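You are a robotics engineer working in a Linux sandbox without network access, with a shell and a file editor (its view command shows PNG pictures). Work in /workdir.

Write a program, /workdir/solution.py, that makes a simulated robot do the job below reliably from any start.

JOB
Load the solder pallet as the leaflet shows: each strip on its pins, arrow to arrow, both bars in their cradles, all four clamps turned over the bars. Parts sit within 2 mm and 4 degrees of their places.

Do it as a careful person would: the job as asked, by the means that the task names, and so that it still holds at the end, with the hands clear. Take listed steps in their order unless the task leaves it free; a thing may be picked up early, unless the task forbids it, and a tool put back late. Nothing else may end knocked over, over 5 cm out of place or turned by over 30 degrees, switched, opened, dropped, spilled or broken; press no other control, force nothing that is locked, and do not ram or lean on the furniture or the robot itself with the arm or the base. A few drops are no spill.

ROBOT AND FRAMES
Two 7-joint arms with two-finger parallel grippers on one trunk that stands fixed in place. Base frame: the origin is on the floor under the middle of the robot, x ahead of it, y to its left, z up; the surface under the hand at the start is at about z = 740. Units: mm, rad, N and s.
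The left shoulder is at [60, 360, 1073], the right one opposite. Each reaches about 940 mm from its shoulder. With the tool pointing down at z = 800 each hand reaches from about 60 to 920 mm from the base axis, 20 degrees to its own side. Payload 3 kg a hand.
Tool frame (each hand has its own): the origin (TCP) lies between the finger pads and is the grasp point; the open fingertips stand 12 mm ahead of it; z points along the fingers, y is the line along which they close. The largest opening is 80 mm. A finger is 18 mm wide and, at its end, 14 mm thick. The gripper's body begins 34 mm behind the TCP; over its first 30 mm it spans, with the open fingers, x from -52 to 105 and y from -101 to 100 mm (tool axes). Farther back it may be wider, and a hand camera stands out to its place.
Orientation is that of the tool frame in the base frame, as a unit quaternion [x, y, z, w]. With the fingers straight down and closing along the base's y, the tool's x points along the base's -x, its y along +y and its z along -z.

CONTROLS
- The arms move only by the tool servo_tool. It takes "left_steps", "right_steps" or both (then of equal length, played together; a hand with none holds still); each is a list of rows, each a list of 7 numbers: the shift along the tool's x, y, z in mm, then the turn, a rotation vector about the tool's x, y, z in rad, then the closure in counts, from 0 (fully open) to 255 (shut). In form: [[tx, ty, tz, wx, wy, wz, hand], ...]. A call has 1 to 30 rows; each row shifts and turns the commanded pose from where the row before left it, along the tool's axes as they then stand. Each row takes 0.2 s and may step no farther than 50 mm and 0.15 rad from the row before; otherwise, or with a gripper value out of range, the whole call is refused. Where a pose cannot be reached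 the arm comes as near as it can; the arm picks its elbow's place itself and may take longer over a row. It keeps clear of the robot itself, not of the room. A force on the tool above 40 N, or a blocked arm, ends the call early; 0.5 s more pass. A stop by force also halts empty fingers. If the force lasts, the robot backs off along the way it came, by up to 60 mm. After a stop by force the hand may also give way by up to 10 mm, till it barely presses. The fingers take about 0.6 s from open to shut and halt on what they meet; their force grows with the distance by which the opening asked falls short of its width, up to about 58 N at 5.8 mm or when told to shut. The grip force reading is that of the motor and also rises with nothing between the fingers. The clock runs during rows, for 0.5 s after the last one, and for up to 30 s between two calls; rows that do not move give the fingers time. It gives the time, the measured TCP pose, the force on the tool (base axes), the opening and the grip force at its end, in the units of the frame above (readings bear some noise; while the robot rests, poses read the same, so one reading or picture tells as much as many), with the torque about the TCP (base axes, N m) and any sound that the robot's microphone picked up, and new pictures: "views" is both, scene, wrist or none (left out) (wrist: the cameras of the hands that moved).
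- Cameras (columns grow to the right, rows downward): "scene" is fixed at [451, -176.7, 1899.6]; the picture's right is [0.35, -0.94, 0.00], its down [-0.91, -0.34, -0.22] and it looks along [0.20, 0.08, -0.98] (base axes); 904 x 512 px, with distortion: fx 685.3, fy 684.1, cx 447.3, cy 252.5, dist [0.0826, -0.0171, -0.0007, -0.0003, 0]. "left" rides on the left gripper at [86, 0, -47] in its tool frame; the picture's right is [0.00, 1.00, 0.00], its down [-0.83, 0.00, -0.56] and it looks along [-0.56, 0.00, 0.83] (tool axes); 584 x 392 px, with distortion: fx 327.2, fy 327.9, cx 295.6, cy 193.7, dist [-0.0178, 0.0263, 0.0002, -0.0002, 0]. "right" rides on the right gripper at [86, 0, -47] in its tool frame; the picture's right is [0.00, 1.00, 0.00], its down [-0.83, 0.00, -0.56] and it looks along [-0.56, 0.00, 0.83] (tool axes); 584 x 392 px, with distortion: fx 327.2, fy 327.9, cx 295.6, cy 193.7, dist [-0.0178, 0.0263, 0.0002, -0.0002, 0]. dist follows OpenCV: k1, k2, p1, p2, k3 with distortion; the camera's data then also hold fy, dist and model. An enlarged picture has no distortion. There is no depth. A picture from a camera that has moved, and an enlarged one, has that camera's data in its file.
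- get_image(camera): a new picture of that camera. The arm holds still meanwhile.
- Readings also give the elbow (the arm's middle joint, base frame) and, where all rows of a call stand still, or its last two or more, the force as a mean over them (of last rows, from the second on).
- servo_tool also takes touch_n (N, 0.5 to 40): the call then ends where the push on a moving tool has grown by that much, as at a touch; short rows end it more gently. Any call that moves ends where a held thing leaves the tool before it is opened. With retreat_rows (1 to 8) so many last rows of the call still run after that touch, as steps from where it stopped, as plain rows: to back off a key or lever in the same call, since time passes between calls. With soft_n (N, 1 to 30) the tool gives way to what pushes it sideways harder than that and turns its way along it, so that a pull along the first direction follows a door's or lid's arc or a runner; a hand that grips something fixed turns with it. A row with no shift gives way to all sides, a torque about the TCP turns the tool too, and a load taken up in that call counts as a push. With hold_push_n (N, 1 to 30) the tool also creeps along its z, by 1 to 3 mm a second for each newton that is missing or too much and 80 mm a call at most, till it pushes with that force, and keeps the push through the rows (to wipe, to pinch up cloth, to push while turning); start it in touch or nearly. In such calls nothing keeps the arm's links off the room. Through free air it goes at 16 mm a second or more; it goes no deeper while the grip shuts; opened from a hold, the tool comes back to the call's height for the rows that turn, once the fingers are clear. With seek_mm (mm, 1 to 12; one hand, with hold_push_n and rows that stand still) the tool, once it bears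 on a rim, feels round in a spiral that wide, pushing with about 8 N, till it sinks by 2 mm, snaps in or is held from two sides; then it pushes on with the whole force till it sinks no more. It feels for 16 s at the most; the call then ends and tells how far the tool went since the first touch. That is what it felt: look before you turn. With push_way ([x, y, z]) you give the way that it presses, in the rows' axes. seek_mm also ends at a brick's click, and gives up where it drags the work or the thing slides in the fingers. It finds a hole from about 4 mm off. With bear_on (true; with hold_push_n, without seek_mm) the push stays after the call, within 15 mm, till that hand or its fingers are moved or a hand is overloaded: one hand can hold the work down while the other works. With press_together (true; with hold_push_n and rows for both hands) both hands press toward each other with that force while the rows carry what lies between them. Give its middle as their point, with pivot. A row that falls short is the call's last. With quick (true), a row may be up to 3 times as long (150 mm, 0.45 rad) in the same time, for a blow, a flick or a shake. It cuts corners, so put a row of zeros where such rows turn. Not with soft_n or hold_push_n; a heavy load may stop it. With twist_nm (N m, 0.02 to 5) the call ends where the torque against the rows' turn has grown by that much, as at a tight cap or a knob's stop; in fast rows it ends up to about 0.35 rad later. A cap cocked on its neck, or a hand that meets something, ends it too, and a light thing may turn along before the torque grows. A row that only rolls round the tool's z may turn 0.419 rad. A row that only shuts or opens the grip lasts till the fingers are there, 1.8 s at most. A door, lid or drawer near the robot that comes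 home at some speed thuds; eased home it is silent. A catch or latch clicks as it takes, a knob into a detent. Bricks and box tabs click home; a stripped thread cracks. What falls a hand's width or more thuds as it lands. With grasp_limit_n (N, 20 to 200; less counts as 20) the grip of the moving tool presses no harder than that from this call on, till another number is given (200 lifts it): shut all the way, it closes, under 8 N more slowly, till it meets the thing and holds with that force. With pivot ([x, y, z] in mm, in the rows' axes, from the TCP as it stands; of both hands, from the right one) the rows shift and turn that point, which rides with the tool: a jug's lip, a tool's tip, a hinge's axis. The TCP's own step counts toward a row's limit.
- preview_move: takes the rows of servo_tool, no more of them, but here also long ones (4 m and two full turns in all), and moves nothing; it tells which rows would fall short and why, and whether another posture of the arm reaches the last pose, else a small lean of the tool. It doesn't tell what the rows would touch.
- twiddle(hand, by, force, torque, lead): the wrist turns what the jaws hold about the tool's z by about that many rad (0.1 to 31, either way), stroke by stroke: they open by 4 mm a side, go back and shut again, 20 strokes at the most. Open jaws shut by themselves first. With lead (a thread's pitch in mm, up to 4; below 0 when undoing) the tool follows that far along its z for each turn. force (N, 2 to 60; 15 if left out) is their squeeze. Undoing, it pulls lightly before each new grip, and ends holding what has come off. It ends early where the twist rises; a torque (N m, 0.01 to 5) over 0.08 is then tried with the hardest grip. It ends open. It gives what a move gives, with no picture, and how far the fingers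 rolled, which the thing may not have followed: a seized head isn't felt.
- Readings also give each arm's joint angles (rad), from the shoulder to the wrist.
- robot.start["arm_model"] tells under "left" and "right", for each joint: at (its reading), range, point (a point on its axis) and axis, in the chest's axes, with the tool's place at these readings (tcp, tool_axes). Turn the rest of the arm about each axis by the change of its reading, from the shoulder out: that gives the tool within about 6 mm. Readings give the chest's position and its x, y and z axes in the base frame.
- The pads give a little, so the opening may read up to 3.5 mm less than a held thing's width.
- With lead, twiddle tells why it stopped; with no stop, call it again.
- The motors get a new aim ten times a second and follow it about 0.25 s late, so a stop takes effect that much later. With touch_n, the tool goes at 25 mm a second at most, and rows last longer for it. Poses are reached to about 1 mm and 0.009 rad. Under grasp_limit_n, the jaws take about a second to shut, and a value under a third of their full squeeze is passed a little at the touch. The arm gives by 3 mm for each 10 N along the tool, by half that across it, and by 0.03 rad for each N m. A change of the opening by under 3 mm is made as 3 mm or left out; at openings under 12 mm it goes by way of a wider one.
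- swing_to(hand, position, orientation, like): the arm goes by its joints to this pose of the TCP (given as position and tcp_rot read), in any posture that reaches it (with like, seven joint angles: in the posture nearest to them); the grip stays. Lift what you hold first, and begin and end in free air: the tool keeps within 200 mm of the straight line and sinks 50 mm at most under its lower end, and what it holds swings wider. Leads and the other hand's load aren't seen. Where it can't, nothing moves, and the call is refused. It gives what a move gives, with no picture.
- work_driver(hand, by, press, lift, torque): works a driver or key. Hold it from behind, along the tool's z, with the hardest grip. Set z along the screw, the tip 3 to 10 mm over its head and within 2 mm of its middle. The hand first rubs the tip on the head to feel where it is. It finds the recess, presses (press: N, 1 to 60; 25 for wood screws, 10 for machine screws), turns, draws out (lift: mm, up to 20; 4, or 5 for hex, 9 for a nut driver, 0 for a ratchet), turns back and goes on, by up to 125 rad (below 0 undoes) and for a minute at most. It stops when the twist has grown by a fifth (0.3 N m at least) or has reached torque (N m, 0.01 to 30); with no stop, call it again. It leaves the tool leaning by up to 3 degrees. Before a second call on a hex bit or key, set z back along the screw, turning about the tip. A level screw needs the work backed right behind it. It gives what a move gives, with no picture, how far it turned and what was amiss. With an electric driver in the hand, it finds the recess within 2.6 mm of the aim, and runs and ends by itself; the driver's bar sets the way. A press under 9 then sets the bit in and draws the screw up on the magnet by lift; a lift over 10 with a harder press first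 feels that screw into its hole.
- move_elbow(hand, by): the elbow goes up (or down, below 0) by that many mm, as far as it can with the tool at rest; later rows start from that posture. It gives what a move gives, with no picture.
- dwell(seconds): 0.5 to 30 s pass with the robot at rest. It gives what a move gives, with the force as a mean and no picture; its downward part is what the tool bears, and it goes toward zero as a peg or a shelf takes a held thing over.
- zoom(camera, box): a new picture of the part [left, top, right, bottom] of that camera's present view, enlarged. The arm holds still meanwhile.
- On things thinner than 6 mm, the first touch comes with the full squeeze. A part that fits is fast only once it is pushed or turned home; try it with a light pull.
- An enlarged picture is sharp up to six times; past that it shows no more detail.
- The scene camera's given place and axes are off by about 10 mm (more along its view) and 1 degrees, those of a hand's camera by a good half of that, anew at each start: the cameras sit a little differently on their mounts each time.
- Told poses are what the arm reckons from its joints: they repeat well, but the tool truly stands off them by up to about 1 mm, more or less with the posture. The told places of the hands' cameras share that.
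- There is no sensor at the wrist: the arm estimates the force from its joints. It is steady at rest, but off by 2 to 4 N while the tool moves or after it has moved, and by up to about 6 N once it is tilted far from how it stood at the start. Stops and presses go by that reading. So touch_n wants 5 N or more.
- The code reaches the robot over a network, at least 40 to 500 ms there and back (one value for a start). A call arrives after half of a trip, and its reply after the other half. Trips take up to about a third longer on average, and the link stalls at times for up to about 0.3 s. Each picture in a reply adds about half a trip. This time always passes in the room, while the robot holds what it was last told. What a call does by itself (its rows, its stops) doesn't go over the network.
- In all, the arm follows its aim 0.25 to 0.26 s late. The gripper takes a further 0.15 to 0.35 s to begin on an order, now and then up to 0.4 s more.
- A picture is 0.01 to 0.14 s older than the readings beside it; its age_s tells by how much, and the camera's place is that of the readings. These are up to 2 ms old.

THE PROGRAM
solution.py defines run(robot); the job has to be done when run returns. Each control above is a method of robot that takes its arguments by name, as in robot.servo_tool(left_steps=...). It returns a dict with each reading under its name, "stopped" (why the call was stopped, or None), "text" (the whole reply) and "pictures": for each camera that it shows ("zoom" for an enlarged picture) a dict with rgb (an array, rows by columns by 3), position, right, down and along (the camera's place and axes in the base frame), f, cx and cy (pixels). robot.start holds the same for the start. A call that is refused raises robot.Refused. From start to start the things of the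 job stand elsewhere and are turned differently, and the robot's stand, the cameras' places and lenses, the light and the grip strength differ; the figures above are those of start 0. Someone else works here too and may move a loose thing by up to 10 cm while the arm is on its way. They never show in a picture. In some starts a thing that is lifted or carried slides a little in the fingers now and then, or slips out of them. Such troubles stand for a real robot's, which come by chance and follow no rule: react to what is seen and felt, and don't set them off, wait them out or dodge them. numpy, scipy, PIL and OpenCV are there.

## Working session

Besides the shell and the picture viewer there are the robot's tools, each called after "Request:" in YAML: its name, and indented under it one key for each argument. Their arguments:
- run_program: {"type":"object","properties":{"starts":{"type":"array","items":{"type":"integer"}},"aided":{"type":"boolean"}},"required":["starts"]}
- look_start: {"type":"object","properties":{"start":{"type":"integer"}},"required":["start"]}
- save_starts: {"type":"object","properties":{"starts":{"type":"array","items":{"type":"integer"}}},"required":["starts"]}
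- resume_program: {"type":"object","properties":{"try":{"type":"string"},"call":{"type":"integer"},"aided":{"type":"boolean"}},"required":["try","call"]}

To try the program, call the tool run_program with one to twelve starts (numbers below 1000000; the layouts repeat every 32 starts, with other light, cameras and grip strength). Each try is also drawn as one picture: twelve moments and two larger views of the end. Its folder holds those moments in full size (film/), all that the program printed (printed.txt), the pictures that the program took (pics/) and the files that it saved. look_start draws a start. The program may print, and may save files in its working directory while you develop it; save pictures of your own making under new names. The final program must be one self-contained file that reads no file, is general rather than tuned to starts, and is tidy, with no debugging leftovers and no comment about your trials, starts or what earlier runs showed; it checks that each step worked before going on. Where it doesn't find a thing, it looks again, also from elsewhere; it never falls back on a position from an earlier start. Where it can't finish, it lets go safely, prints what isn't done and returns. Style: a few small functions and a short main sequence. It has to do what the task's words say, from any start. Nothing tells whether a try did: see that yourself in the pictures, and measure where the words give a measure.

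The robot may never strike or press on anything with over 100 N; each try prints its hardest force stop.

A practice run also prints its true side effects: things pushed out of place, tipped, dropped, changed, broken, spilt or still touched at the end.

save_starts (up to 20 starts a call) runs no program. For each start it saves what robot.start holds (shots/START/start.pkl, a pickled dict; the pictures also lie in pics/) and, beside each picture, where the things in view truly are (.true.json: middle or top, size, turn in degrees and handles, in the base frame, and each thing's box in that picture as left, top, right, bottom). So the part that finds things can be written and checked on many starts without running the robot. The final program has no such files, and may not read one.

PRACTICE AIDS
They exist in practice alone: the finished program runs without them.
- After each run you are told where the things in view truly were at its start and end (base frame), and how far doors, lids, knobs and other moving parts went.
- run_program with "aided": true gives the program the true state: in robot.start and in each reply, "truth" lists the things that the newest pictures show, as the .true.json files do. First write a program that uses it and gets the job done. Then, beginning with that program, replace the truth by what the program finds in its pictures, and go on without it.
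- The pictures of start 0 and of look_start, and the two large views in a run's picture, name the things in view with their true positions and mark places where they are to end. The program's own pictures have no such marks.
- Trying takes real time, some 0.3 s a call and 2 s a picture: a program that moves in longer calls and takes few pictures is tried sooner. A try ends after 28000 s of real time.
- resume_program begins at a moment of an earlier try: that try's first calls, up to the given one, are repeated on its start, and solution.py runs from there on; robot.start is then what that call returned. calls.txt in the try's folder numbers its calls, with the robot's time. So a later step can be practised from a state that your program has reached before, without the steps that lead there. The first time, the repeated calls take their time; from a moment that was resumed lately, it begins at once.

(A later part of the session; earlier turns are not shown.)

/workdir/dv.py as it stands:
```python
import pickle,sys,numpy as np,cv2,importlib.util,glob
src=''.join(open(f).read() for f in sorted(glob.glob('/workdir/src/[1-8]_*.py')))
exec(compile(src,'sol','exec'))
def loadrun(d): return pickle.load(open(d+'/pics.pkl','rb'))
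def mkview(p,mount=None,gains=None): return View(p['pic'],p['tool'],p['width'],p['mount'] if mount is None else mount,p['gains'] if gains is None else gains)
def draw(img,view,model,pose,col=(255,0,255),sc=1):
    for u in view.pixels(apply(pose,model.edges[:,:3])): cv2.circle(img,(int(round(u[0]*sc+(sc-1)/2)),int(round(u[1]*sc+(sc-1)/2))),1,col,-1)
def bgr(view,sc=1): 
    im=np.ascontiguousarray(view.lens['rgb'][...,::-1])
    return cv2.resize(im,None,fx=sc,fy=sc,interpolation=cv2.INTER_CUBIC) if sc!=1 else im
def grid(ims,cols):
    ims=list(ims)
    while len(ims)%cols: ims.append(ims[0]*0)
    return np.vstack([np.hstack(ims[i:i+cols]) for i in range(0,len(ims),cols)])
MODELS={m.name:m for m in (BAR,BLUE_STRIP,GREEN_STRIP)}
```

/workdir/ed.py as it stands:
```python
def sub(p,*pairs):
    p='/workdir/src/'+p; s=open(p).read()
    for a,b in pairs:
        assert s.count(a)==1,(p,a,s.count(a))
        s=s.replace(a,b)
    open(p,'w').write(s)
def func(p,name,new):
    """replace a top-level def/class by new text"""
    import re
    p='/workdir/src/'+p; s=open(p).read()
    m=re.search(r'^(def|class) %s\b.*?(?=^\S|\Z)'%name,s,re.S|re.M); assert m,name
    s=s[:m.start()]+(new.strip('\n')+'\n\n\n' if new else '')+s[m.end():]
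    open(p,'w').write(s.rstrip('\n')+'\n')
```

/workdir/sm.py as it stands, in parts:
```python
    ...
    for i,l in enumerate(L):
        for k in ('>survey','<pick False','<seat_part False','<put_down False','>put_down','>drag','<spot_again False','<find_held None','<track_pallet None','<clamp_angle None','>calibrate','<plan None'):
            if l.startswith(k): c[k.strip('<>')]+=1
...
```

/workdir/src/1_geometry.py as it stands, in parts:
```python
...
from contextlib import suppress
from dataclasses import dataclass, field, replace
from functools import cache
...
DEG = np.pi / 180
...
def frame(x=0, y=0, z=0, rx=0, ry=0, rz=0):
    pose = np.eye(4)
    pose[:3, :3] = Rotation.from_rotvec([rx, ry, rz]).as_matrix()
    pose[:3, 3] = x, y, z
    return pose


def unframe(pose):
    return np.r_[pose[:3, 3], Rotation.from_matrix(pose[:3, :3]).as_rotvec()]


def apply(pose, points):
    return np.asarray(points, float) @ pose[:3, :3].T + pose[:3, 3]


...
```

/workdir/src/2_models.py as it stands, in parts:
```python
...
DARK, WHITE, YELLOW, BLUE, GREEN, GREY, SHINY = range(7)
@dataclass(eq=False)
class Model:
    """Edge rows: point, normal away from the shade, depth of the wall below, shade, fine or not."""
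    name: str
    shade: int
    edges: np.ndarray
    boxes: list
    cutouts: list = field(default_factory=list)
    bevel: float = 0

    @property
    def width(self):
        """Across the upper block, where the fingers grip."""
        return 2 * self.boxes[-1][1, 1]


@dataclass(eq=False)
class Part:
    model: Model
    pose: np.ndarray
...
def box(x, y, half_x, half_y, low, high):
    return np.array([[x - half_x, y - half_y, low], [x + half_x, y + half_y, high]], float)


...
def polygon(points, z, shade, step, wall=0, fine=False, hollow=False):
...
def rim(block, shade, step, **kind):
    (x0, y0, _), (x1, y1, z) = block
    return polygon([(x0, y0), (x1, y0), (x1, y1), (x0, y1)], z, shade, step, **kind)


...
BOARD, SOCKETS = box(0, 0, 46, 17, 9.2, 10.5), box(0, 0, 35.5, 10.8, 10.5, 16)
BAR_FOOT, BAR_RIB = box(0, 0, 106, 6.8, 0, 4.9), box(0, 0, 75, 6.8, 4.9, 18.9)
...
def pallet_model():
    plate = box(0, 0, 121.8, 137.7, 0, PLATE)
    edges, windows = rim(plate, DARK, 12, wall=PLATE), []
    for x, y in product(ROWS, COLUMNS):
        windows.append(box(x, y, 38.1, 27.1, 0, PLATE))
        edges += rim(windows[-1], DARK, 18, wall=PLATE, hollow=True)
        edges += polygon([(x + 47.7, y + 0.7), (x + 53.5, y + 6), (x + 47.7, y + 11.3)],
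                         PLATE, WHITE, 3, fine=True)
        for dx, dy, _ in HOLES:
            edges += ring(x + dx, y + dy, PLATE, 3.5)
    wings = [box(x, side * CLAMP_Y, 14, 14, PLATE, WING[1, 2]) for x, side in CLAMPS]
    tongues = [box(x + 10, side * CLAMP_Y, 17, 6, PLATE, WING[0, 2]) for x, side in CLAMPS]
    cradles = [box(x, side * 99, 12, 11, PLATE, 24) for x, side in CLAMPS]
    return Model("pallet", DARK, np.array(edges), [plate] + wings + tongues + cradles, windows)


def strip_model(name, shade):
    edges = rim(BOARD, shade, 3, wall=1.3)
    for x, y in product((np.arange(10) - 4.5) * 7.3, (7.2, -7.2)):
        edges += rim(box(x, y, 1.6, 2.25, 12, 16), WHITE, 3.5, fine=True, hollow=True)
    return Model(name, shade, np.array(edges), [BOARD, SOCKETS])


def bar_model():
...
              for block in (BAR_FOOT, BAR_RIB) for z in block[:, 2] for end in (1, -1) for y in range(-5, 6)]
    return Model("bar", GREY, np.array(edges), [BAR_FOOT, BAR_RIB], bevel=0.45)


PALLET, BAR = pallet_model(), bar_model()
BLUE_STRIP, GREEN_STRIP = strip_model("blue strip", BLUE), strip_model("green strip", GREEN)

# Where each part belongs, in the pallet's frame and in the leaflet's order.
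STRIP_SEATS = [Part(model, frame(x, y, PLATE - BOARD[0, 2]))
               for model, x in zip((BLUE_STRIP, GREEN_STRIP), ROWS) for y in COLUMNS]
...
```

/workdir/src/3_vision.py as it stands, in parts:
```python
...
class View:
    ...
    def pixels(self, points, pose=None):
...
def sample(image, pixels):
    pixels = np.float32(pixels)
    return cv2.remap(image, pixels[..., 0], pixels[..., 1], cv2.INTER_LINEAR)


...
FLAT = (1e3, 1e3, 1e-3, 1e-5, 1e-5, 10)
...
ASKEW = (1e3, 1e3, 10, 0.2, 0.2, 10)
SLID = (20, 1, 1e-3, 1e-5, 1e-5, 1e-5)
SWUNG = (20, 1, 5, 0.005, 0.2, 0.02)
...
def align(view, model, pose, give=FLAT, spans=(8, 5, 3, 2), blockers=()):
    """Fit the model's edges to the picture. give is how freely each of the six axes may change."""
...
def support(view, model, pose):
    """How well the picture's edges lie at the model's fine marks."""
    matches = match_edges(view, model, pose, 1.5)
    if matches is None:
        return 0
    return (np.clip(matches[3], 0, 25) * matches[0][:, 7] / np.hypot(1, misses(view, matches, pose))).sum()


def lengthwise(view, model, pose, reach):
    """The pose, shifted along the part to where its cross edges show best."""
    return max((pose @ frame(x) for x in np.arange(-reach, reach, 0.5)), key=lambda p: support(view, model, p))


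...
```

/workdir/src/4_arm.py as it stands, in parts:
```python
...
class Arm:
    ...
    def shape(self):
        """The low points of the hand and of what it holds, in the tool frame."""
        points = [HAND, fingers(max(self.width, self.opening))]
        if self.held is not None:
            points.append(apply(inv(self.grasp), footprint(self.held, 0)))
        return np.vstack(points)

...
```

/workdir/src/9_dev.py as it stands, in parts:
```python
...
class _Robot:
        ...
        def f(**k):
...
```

View /workdir/pics/t6.png

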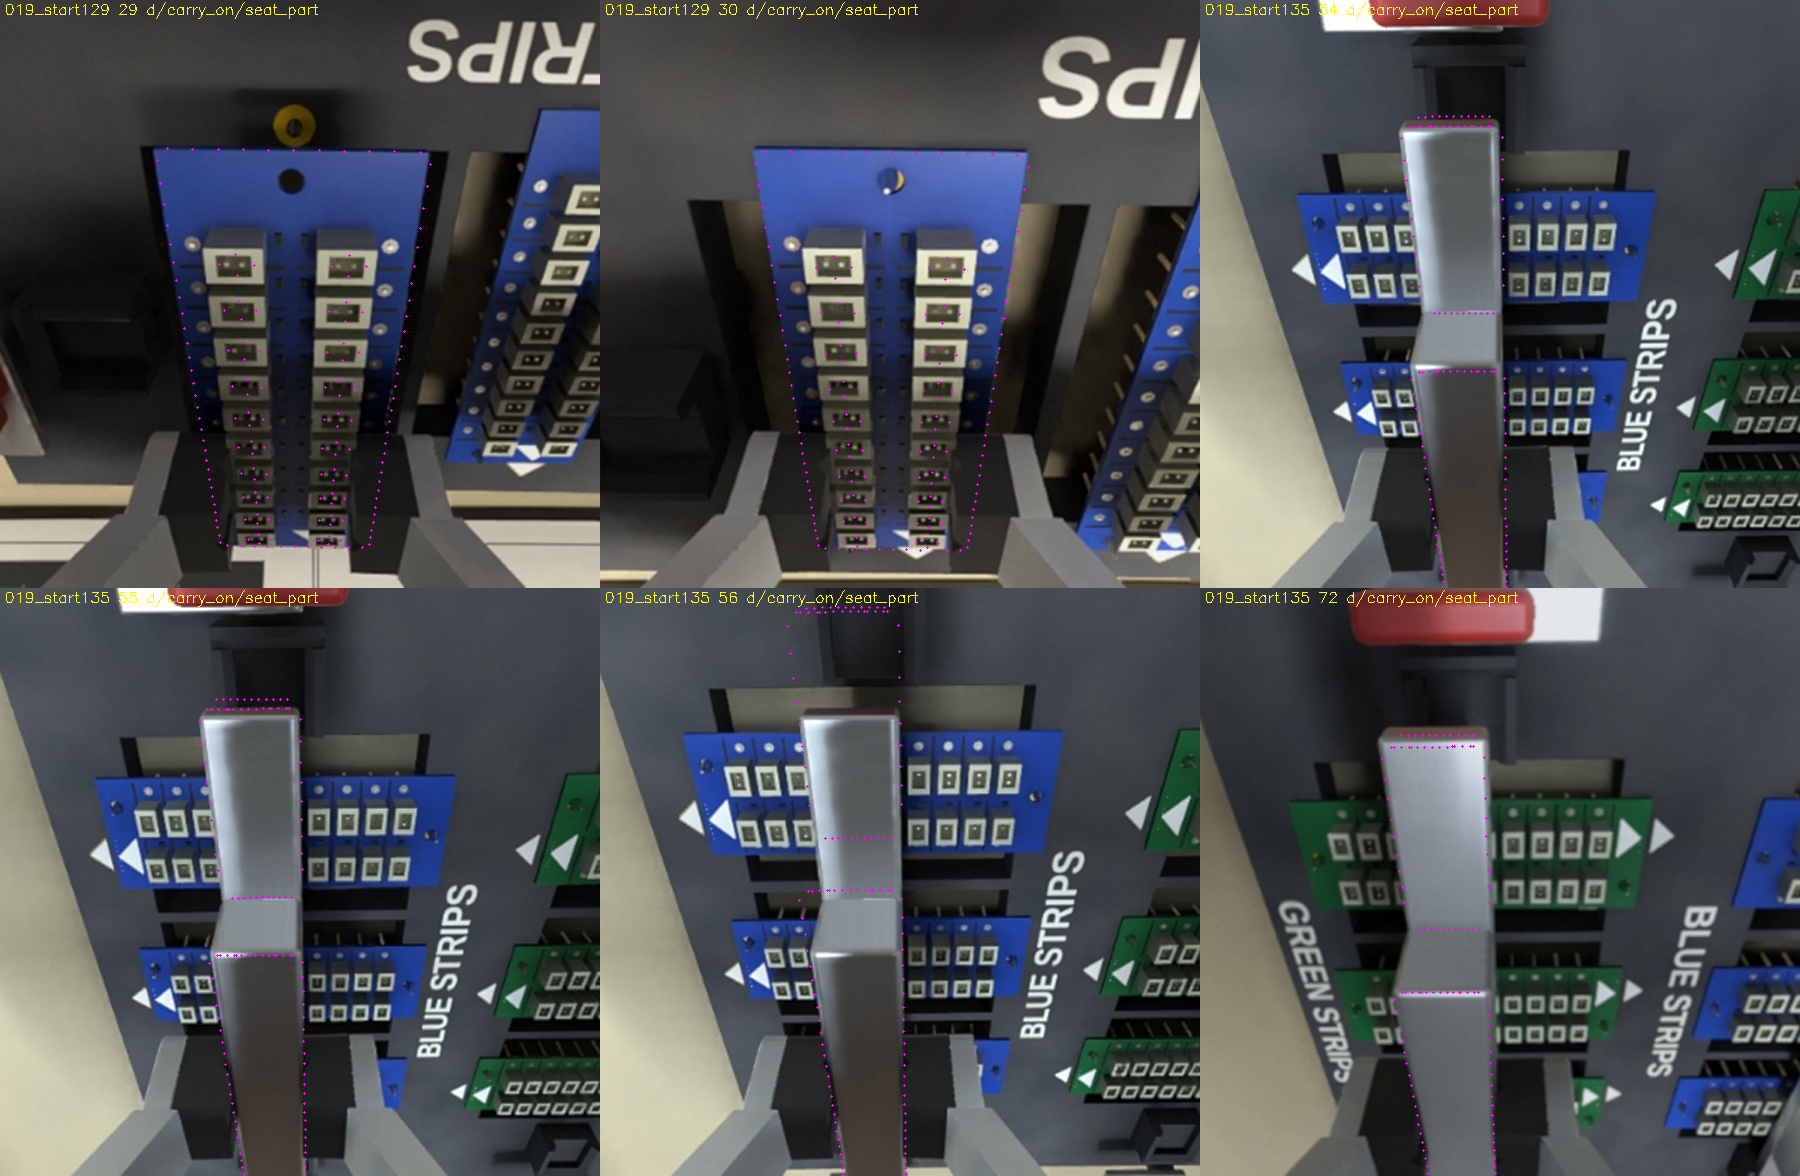

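```bash
cd /workdir && cat > t24.py <<'E'
from dv import *
rows=[];names=[]
for run in sys.argv[1:]:
    R=loadrun(run); last=None;n=0
    for i,p in enumerate(R['pics']):
        if p['held']!='bar': last=None
        if p['held']!='bar' or not p['tag'].endswith('seat_part') or p['tool'][2,3]<800 or last is not None: continue
        last=i; v=mkview(p); e=p['tool']@inv(p['grasp']); end=np.sign(apply(inv(e),v.pose[:3,3])[0])
        # brightness profile along the bar's middle, against x on the planes of the four edges
        prof=[]
        for x0,z in ((106,4.9),(75,18.9)):
            xs=x0+np.arange(4,-4.01,-0.04)*(1 if x0>100 else 1.8)
            pts=np.array([[(end*x,y,z) for x in xs] for y in range(-4,5)])
            prof.append(sample(v.rgb,v.pixels(apply(e,pts))).mean(0))
        rows.append(np.vstack([prof[0],np.zeros((6,3)),prof[1]])); names.append('%s %d %s %d'%(run[14:],i,p['hand'][0],abs(p['grasp'][0,3])))
im=np.uint8(np.clip(np.repeat(np.array(rows),16,0)[...,::-1]*1.3,0,255)); im=cv2.resize(im,None,fx=3,fy=1,interpolation=cv2.INTER_NEAREST)
im=np.hstack([im,np.zeros((len(im),150,3),np.uint8)])
for k,n in enumerate(names): cv2.putText(im,n,(im.shape[1]-148,k*16+12),0,0.42,(0,255,255),1)
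for x in (301,3*207+301): im[::2,x]=(0,0,255)
for d in range(-3,4): im[::8,301+75*d]=(0,255,0)
cv2.imwrite('pics/t6.png',im)
E
python3 t24.py runs/015_* runs/016_start1* runs/018_* runs/019_*
```

```text
(no output)
```

View /workdir/pics/t6.png

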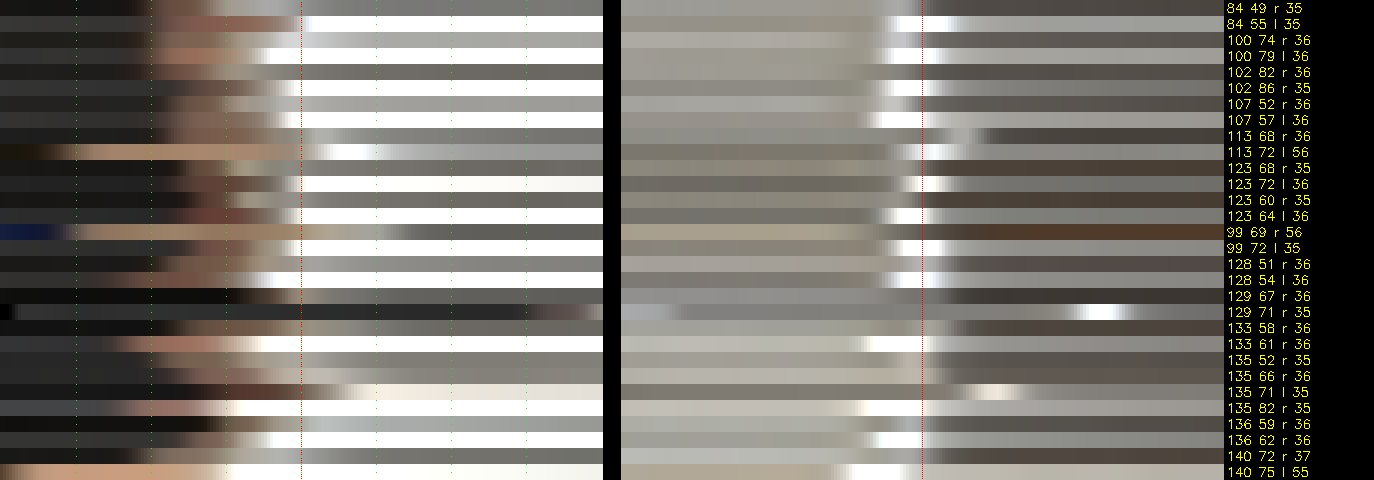

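```bash
cd /workdir && python3 - <<'E'
from ed import *
func('3_vision.py','find_held','''
def find_held(view, model, expected):
    """The pose of the part in the fingers, which may have slid or swung there, or None."""
    if model is BAR:
        fit = align(view, model, lengthwise(view, model, expected, 20), SLID, (3, 2))
        along, across, _ = apply(inv(expected), fit.pose[:3, 3])
        return expected @ frame(along if abs(along) > 1.2 else 0, across) if fit.outline + fit.detail > 0.9 else None
    starts = [view.tool @ frame(x=slide, ry=swing * DEG) @ inv(view.tool) @ expected
              for slide, swing in product((0, -6, 6), (0, -12, 12))]
    fits = [align(view, model, start, SWUNG, (20, 10, 4, 2)) for start in starts]
    fits += [align(view, model, fit_start, SWUNG, (4, 3, 2))
             for fit_start in (expected, expected @ frame(apply(inv(expected), fits[0].pose[:3, 3])[0]))]
    best = max(fits, key=lambda fit: fit.evidence)
    return best.pose if best.outline > 0.6 else None
''')
E
cat > t25.py <<'E'
from dv import *
import time
n=0;t0=time.time()
for run in sys.argv[1:]:
    R=loadrun(run); g=None
    for i,p in enumerate(R['pics']):
        if not p['held']: g=None; continue
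        if g is None: g=p['grasp']
        m=MODELS[p['held']]; v=mkview(p); e=p['tool']@inv(g); q=find_held(v,m,e); n+=1
        if m is BAR and p['tool'][2,3]<800 and 'seat' in p['tag']: continue
        if q is None: print(run[5:],i,m.name,p['width'],None); continue
        d=unframe(inv(e)@q); d[3:]/=DEG
        if abs(d).max()>1.5: f=align(v,m,q,FLAT,(2,)); print(run[5:],i,m.name,d.round(1),'%.2f %.2f'%(f.outline,f.detail))
print(n,time.time()-t0)
E
(python3 t25.py runs/015_* runs/016_start1* runs/018_* > o1.txt &  python3 t25.py runs/019_* > o2.txt; wait); cat o1.txt o2.txt | head -60
```

```text
015_start84 38 green strip [-0.1 -0.4 -4.6  0.  -0.1  0.2] 1.00 1.00
015_start84 39 green strip [-0.2 -0.6 -4.1 -0.   0.   0.2] 1.00 1.00
018_start123 44 green strip [ 1.6  0.3 -0.  -0.  -0.2  0.2] 1.00 1.00
018_start99 21 blue strip 0.0 None
153 46.91649341583252
019_start128 32 blue strip [-1.7 -0.4 -0.  -0.   0.1  0.2] 1.00 0.98
019_start128 33 blue strip [-1.7 -0.4 -0.4 -0.   0.1  0.3] 1.00 1.00
019_start129 25 blue strip [ 1.5 -0.3  0.   0.  -0.2  0.1] 1.00 1.00
019_start129 71 bar [ 4.5 -0.4  0.   0.  -0.   0. ] 0.97 0.77
019_start135 41 green strip [ 0.4 -0.6 -3.1  0.   0.4 -0.1] 0.88 1.00
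019_start135 42 green strip [ 0.6 -0.7 -3.2  0.   0.1 -0.1] 0.93 1.00
019_start135 45 green strip [ 1.2 -0.6 -2.3  0.   0.1 -0.1] 0.88 1.00
019_start135 46 green strip [ 1.4 -0.8 -2.6  0.1 -0.2 -0.1] 0.95 0.99
019_start135 54 bar [-2.1  0.6 -0.   0.   0.   0. ] 0.84 0.73
019_start135 56 bar [-1.5  0.7  0.  -0.   0.   0. ] 0.79 0.52
019_start138 33 green strip 0.0 None
019_start138 98 green strip 0.0 None
019_start138 119 green strip [ 1.5 -0.7 -0.1  0.  -0.5  0.2] 1.00 0.98
019_start138 120 green strip [ 1.7 -0.6 -0.2  0.  -0.4  0.2] 1.00 0.98
019_start140 52 green strip 0.0 None
019_start142 27 blue strip 0.0 None
019_start142 37 blue strip 0.0 None
134 44.8561737537384
```

```bash
cd /workdir && python3 - <<'E'
from ed import *
func('3_vision.py','find_held','''
def find_held(view, model, expected):
    """The pose of the part in the fingers, which may have slid or swung there, or None."""
    if model is BAR:
        starts = [lengthwise(view, model, expected @ frame(z=z), 8) for z in range(2, -8, -1)]
        fit = align(view, model, max(starts, key=lambda start: support(view, model, start)), SLID, (3, 2))
        slide = apply(inv(expected), fit.pose[:3, 3])
        return expected @ frame(*slide * (abs(slide) > (1.2, 0, 1.2))) if fit.outline + fit.detail > 0.9 else None
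    starts = [view.tool @ frame(x=slide, ry=swing * DEG) @ inv(view.tool) @ expected
              for slide, swing in product((0, -6, 6), (0, -12, 12))]
    fits = [align(view, model, start, SWUNG, (20, 10, 4, 2)) for start in starts]
    fits += [align(view, model, expected @ frame(z=z), SWUNG, (4, 3, 2)) for z in (0, -2, -4)]
    best = max(fits, key=lambda fit: fit.evidence)
    return best.pose if best.outline > 0.6 else None
''')
sub('3_vision.py',("SLID = (20, 1, 1e-3, 1e-5, 1e-5, 1e-5)","SLID = (20, 1, 5, 1e-5, 1e-5, 1e-5)"))
E
cat > t26.py <<'E'
from dv import *
for run in sys.argv[1:]:
    R=loadrun(run); g=None; out=[]
    for i,p in enumerate(R['pics']):
        if p['held']!='bar': g=None; continue
        if g is None: g=p['grasp']; out.append('|')
        if p['tool'][2,3]<800 and 'seat' in p['tag']: continue
        v=mkview(p); e=p['tool']@inv(g)
        starts=[lengthwise(v,BAR,e@frame(z=z),8) for z in range(2,-8,-1)]
        f=align(v,BAR,max(starts,key=lambda s:support(v,BAR,s)),SLID,(3,2)); d=apply(inv(e),f.pose[:3,3])
        out.append('%d(%.1f %.1f d%.1f)'%(i,d[0],d[2],f.detail))
    print(run[5:],*out[:14])
E
(python3 t26.py runs/015_*84 runs/016_start* runs/018_* > o1.txt &  python3 t26.py runs/019_* > o2.txt; wait); cat o1.txt o2.txt | head -60
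```

```text
015_start84 | 49(-1.4 1.1 d1.0) | 55(0.2 0.7 d0.9)
016_start100 | 74(0.8 -1.7 d0.9) 75(-0.8 0.7 d1.0) | 79(1.0 1.2 d1.0)
016_start102 | 82(-1.2 0.6 d1.0) | 86(-0.2 0.4 d0.8)
016_start107 | 52(-0.9 0.5 d0.9) 53(-0.5 0.0 d0.8) | 57(-0.0 -1.0 d1.0) 58(0.3 0.5 d1.0)
016_start113 | 68(-1.1 2.3 d0.8) | 72(0.3 0.6 d0.9) 73(0.9 0.6 d0.9) 75(0.2 -0.9 d1.0)
016_start123 | 68(-1.0 0.7 d1.0) | 72(0.4 0.8 d0.9)
016_start99 | 68(1.3 -1.1 d0.8) 69(1.2 -1.5 d0.8) 70(1.3 -1.8 d0.8) 71(1.6 -1.3 d0.8) 73(1.5 -1.0 d0.8) 75(6.4 -5.1 d0.7) | 84(1.5 -0.2 d0.8) 86(0.9 -1.0 d0.8) 87(0.8 -0.9 d0.8) 89(-3.4 0.8 d0.6) 90(0.1 -0.3 d0.7) 92(0.2 -1.1 d0.7)
018_start123 | 60(-0.1 -0.1 d1.0) 61(-0.6 0.5 d0.9) | 64(0.3 0.3 d0.9)
018_start99 | 69(1.0 -0.2 d0.7) | 72(-0.1 -0.6 d0.8)
019_start128 | 51(-0.8 1.1 d0.9) | 54(0.5 -0.1 d0.7)
019_start129 | 67(0.5 -0.5 d1.0) 68(-0.1 0.8 d0.9) | 71(5.8 -2.1 d0.8)
019_start133 | 58(-0.2 0.6 d1.0) | 61(-0.9 0.8 d1.0) 62(-0.2 -0.4 d0.9) 63(-0.8 1.0 d1.0)
019_start135 | 52(-0.8 0.9 d1.0) 53(-0.6 -1.9 d1.0) 54(-0.4 -2.1 d1.0) 55(1.0 -3.9 d0.8) 56(-0.6 -2.0 d0.9) 57(-0.7 -1.5 d1.0) | 66(-0.4 0.6 d1.0) 67(-0.3 0.5 d1.0) 68(-0.7 0.8 d1.0) | 71(0.4 2.4 d1.0) 72(-0.0 1.0 d0.8)
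019_start136 | 59(-0.4 0.1 d0.9) | 62(-0.1 -0.9 d1.0)
019_start138
019_start140 | 72(-1.0 0.9 d1.0) | 75(0.2 -1.0 d0.8)
019_start142
```

```bash
cd /workdir && cp -r src src_v18 && python3 - <<'E'
from ed import *
# ---- models
func('2_models.py','Model','''
class Model:
    """Edge rows: point, normal away from the shade, depth of the wall below, shade, fine or not.

    The fingers grip across width with their tips at tip_height, at one of the shifts from the middle.
    An overturned part has a model of its own, in whose frame the upright model lies at righted.
    """
    name: str
    shade: int
    edges: np.ndarray
    boxes: list
    width: float = 0
    tip_height: float = 0
    shifts: tuple = ()
    bevel: float = 0
    cutouts: list = ()
    righted: np.ndarray = None
''')
sub('2_models.py',("[plate] + wings + tongues + cradles, windows)","[plate] + wings + tongues + cradles, cutouts=windows)"),
 ("np.array(edges), [BOARD, SOCKETS])\n","np.array(edges), [BOARD, SOCKETS], 21.6, 10.6, (0, -12, 12, -24, 24))\n"),
 ("[BAR_FOOT, BAR_RIB], bevel=0.45)\n","""[BAR_FOOT, BAR_RIB], 13.6, 6, (36, 46, 56), bevel=0.45)


def pins_up(strip):
    boxes = [box(0, 0, 46, 17, 5.5, 6.8), box(0, 0, 35.5, 8, 6.8, 16)]
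    return Model(strip.name, strip.shade, np.array(rim(boxes[0], strip.shade, 3, wall=1.3)), boxes,
                 34, 2, (24, -24, 12, -12), righted=frame(z=16, rx=np.pi))


def on_its_side(bar):
    half = [(106, -9.45), (106, -4.55), (75, -4.55), (75, 9.45)]
    edges = polygon(half + [(-x, y) for x, y in half[::-1]], 13.6, GREY, 3)
    edges += [[end * x, y, 13.6, end, 0, 0, SHINY, True] for end in (1, -1)
              for x, ys in ((106, np.arange(-8.5, -5, 0.5)), (75, range(-3, 9))) for y in ys]
    return replace(bar, edges=np.array(edges), boxes=[box(0, -7, 106, 2.45, 0, 13.6), box(0, 0, 75, 9.45, 0, 13.6)],
                   width=18.9, tip_height=3, shifts=(56, 46), righted=frame(0, -9.45, 6.8, rx=-90 * DEG))
"""),
 ("""strip_model("green strip", GREEN)
""","""strip_model("green strip", GREEN)
UPRIGHT = {model.name: model for model in (BLUE_STRIP, GREEN_STRIP, BAR)}
OVERTURNED = {BLUE_STRIP: pins_up(BLUE_STRIP), GREEN_STRIP: pins_up(GREEN_STRIP), BAR: on_its_side(BAR)}
"""))
sub('1_geometry.py',("dataclass, field, replace","dataclass, replace"))
E
grep -n "boxes\[0\]\|boxes\[1\]\|is BAR\|is not BAR" src/[2-8]*.py | cut -c1-150
```

```text
src/2_models.py:32:        return (abs(apply(inv(self.pose), pose[:3, 3])[:2]) < self.model.boxes[0][1, :2] + 8).all()
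src/2_models.py:49:    return underside(box(0, 0, *(model.boxes[0][1, :2] + margin), 0, 0), 10)
src/2_models.py:115:    return Model(strip.name, strip.shade, np.array(rim(boxes[0], strip.shade, 3, wall=1.3)), boxes,
src/3_vision.py:180:    block, pitch = model.boxes[0], 4 if model is PALLET else 2
src/3_vision.py:182:    z = TABLE + (12 if model is BAR else block[1, 2])
src/3_vision.py:189:    angles, scores = np.arange(0, 180, 4 if model is BAR else 6) * DEG, []
src/3_vision.py:243:    return (abs(points[:, :2]) < PALLET.boxes[0][1, :2]).all(1).any()
src/3_vision.py:250:              for height in ((15, 30) if model is BAR else (6, 18)) for roll in (0, -20, 20)]
src/3_vision.py:264:    if model is BAR and fit.outline > 0.3:
src/3_vision.py:268:    backwards = model is not BAR and arrow_lead(view, model, fit.pose) < 0
src/3_vision.py:275:    if model is BAR:
src/5_bench.py:121:    strips = [seat.model.edges + np.pad(seat.pose[:3, 3], (0, 5)) for seat in bench.filled if seat.model is not BAR]
src/5_bench.py:133:    points = corners(model.boxes[0])
src/5_bench.py:141:    fit = align(view, seat.model, goal, FLAT if seat.model is BAR else ASKEW, (4, 3, 2), bench.loaded(without=seat))
src/6_plans.py:30:    floor, usual, shifts = (6, 36, (36, 46, 56)) if model is BAR else (10.6, 0, (-24, -12, 0, 12, 24))
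src/6_plans.py:50:    starts = [part.pose] + [part.pose @ HALF_TURN] * (part.model is BAR)
src/6_plans.py:66:    outline = footprint(model, (15, 38 - model.boxes[0][1, 1]))
src/6_plans.py:93:                                     (0, 30, -30, 55, -55) if part.model is BAR else (0, 15, -15)):
src/6_plans.py:94:        point = apply(part.pose, [along, 0, part.model.boxes[1][1, 2]])
src/7_steps.py:10:        part.pose = pose @ HALF_TURN if part.model is BAR and pose[:3, 0] @ expected[:3, 0] < 0 else pose
src/7_steps.py:17:    hover = 90 if part.model is BAR else 55
src/7_steps.py:93:    hover = 40 if model is BAR else 24
src/7_steps.py:114:            held = arm.pose @ inv(arm.grasp) if model is BAR else check_grip(arm, arm.look())
```

```bash
cd /workdir && ls && wc -l src/* && cat build.sh && cat src/1_geometry.py src/2_models.py
```

```text
ba_dev.py
base_dev.py
build.sh
cal0.pkl
dv.py
ed.py
lg.sh
lg2.sh
meas2_dev.py
meas_dev.py
mont.py
o1.txt
o2.txt
pics
runs
shots
showp.py
sm.py
solution.py
src
src_v18
start0
t1.py
t10.py
t11.py
t12.py
t13.py
t14.py
t15.py
t16.py
t17.py
t18.py
t19.py
t2.py
t20.py
t21.py
t22.py
t23.py
t24.py
t25.py
t26.py
t3.py
t4.py
t5.py
t6.py
t7.py
t8.py
t9.py
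t_plan.py
test_det.py
util_dev.py
   60 src/1_geometry.py
  136 src/2_models.py
  285 src/3_vision.py
  123 src/4_arm.py
  262 src/5_bench.py
  116 src/6_plans.py
  235 src/7_steps.py
   32 src/8_main.py
   78 src/9_dev.py
 1327 total
#!/bin/bash
cd /workdir
if [ "$1" = final ]; then cat src/[1-8]_*.py > solution.py; else cat src/[1-9]_*.py > solution.py; fi
python3 -c "import ast;ast.parse(open('solution.py').read())" && wc -l solution.py
"""Load the solder pallet: blue strips, green strips, the two bars, then the four clamps.

Poses are 4 x 4 matrices in the base frame (mm). A thing's own frame has its origin under its
middle, level with its foot, and x along its length, towards its arrow where it has one.
"""
from contextlib import suppress
from dataclasses import dataclass, replace
from functools import cache
from itertools import chain, islice, product

import cv2
import numpy as np
from numpy.linalg import inv, norm
from scipy.optimize import least_squares
from scipy.spatial.transform import Rotation

TABLE = 740.0
DEG = np.pi / 180


# ---------------------------------------------------------------- frames

def frame(x=0, y=0, z=0, rx=0, ry=0, rz=0):
    pose = np.eye(4)
    pose[:3, :3] = Rotation.from_rotvec([rx, ry, rz]).as_matrix()
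    pose[:3, 3] = x, y, z
    return pose


def unframe(pose):
    return np.r_[pose[:3, 3], Rotation.from_matrix(pose[:3, :3]).as_rotvec()]


def apply(pose, points):
    return np.asarray(points, float) @ pose[:3, :3].T + pose[:3, 3]


def heading(pose):
    return np.arctan2(pose[1, 0], pose[0, 0])


def wrap(angle):
    return (angle + np.pi) % (2 * np.pi) - np.pi


def apart(one, other):
    return norm((one - other)[:2, 3])


def raised(pose, height):
    return frame(z=height) @ pose


def level_pose(pose, z):
    return frame(pose[0, 3], pose[1, 3], z, rz=heading(pose))


DOWN = frame(ry=np.pi)
HALF_TURN = frame(rz=np.pi)


# ---------------------------------------------------------------- the things of the job

DARK, WHITE, YELLOW, BLUE, GREEN, GREY, SHINY = range(7)


@dataclass(eq=False)
class Model:
    """Edge rows: point, normal away from the shade, depth of the wall below, shade, fine or not.

    The fingers grip across width with their tips at tip_height, at one of the shifts from the middle.
    An overturned part has a model of its own, in whose frame the upright model lies at righted.
    """
    name: str
    shade: int
    edges: np.ndarray
    boxes: list
    width: float = 0
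    tip_height: float = 0
    shifts: tuple = ()
    bevel: float = 0
    cutouts: list = ()
    righted: np.ndarray = None


@dataclass(eq=False)
class Part:
    model: Model
    pose: np.ndarray

    def covers(self, pose):
        return (abs(apply(inv(self.pose), pose[:3, 3])[:2]) < self.model.boxes[0][1, :2] + 8).all()


def box(x, y, half_x, half_y, low, high):
    return np.array([[x - half_x, y - half_y, low], [x + half_x, y + half_y, high]], float)


def corners(block):
    return np.array(list(product(*block.T)))


def underside(block, pitch):
    xs, ys = (np.linspace(low, high, int((high - low) / pitch) + 2) for low, high in block.T[:2])
    return np.array(list(product(xs, ys, block[:1, 2])))


def footprint(model, margin):
    return underside(box(0, 0, *(model.boxes[0][1, :2] + margin), 0, 0), 10)


def polygon(points, z, shade, step, wall=0, fine=False, hollow=False):
    points, rows = np.array(points, float), []
    for start, end in zip(points, np.roll(points, -1, 0)):
        length = norm(end - start)
        normal = np.array([end[1] - start[1], start[0] - end[0]]) / length * (-1 if hollow else 1)
        count = max(1, round(length / step))
        rows += [[*(start + (end - start) * (i + 0.5) / count), z, *normal, wall, shade, fine]
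                 for i in range(count)]
    return rows


def rim(block, shade, step, **kind):
    (x0, y0, _), (x1, y1, z) = block
    return polygon([(x0, y0), (x1, y0), (x1, y1), (x0, y1)], z, shade, step, **kind)


def ring(x, y, z, radius):
    return [[x + radius * np.cos(a), y + radius * np.sin(a), z, np.cos(a), np.sin(a), 0, YELLOW, True]
            for a in np.arange(12) * 30 * DEG]


ROWS, COLUMNS = (60, -60), (58, 0, -58)
PLATE, CRADLE_FLOOR = 12.0, 19.0
HOLES = np.array([[-42, 0, 9.2], [42, -9, 9.2]])
BOARD, SOCKETS = box(0, 0, 46, 17, 9.2, 10.5), box(0, 0, 35.5, 10.8, 10.5, 16)
BAR_FOOT, BAR_RIB = box(0, 0, 106, 6.8, 0, 4.9), box(0, 0, 75, 6.8, 4.9, 18.9)
WING = box(0, 0, 13.5, 3.2, 28, 45.5)
CLAMPS = [(x, side) for side in (-1, 1) for x in ROWS]
CLAMP_Y = 119


def pallet_model():
    plate = box(0, 0, 121.8, 137.7, 0, PLATE)
    edges, windows = rim(plate, DARK, 12, wall=PLATE), []
    for x, y in product(ROWS, COLUMNS):
        windows.append(box(x, y, 38.1, 27.1, 0, PLATE))
        edges += rim(windows[-1], DARK, 18, wall=PLATE, hollow=True)
        edges += polygon([(x + 47.7, y + 0.7), (x + 53.5, y + 6), (x + 47.7, y + 11.3)],
                         PLATE, WHITE, 3, fine=True)
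        for dx, dy, _ in HOLES:
            edges += ring(x + dx, y + dy, PLATE, 3.5)
    wings = [box(x, side * CLAMP_Y, 14, 14, PLATE, WING[1, 2]) for x, side in CLAMPS]
    tongues = [box(x + 10, side * CLAMP_Y, 17, 6, PLATE, WING[0, 2]) for x, side in CLAMPS]
    cradles = [box(x, side * 99, 12, 11, PLATE, 24) for x, side in CLAMPS]
    return Model("pallet", DARK, np.array(edges), [plate] + wings + tongues + cradles, cutouts=windows)


def strip_model(name, shade):
    edges = rim(BOARD, shade, 3, wall=1.3)
    for x, y in product((np.arange(10) - 4.5) * 7.3, (7.2, -7.2)):
        edges += rim(box(x, y, 1.6, 2.25, 12, 16), WHITE, 3.5, fine=True, hollow=True)
    return Model(name, shade, np.array(edges), [BOARD, SOCKETS], 21.6, 10.6, (0, -12, 12, -24, 24))


def bar_model():
    edges = rim(BAR_RIB, GREY, 3) + [e for e in rim(BAR_FOOT, GREY, 3) if abs(e[0]) > 78]
    edges += [[end * block[1, 0], y, z, end, 0, 0, SHINY, True]
              for block in (BAR_FOOT, BAR_RIB) for z in block[:, 2] for end in (1, -1) for y in range(-5, 6)]
    return Model("bar", GREY, np.array(edges), [BAR_FOOT, BAR_RIB], 13.6, 6, (36, 46, 56), bevel=0.45)


def pins_up(strip):
    boxes = [box(0, 0, 46, 17, 5.5, 6.8), box(0, 0, 35.5, 8, 6.8, 16)]
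    return Model(strip.name, strip.shade, np.array(rim(boxes[0], strip.shade, 3, wall=1.3)), boxes,
                 34, 2, (24, -24, 12, -12), righted=frame(z=16, rx=np.pi))


def on_its_side(bar):
    half = [(106, -9.45), (106, -4.55), (75, -4.55), (75, 9.45)]
    edges = polygon(half + [(-x, y) for x, y in half[::-1]], 13.6, GREY, 3)
    edges += [[end * x, y, 13.6, end, 0, 0, SHINY, True] for end in (1, -1)
              for x, ys in ((106, np.arange(-8.5, -5, 0.5)), (75, range(-3, 9))) for y in ys]
    return replace(bar, edges=np.array(edges), boxes=[box(0, -7, 106, 2.45, 0, 13.6), box(0, 0, 75, 9.45, 0, 13.6)],
                   width=18.9, tip_height=3, shifts=(56, 46), righted=frame(0, -9.45, 6.8, rx=-90 * DEG))


PALLET, BAR = pallet_model(), bar_model()
BLUE_STRIP, GREEN_STRIP = strip_model("blue strip", BLUE), strip_model("green strip", GREEN)
UPRIGHT = {model.name: model for model in (BLUE_STRIP, GREEN_STRIP, BAR)}
OVERTURNED = {BLUE_STRIP: pins_up(BLUE_STRIP), GREEN_STRIP: pins_up(GREEN_STRIP), BAR: on_its_side(BAR)}

# Where each part belongs, in the pallet's frame and in the leaflet's order.
STRIP_SEATS = [Part(model, frame(x, y, PLATE - BOARD[0, 2]))
               for model, x in zip((BLUE_STRIP, GREEN_STRIP), ROWS) for y in COLUMNS]
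SEATS = STRIP_SEATS + [Part(BAR, frame(x, 0, CRADLE_FLOOR, rz=90 * DEG)) for x in ROWS]
```

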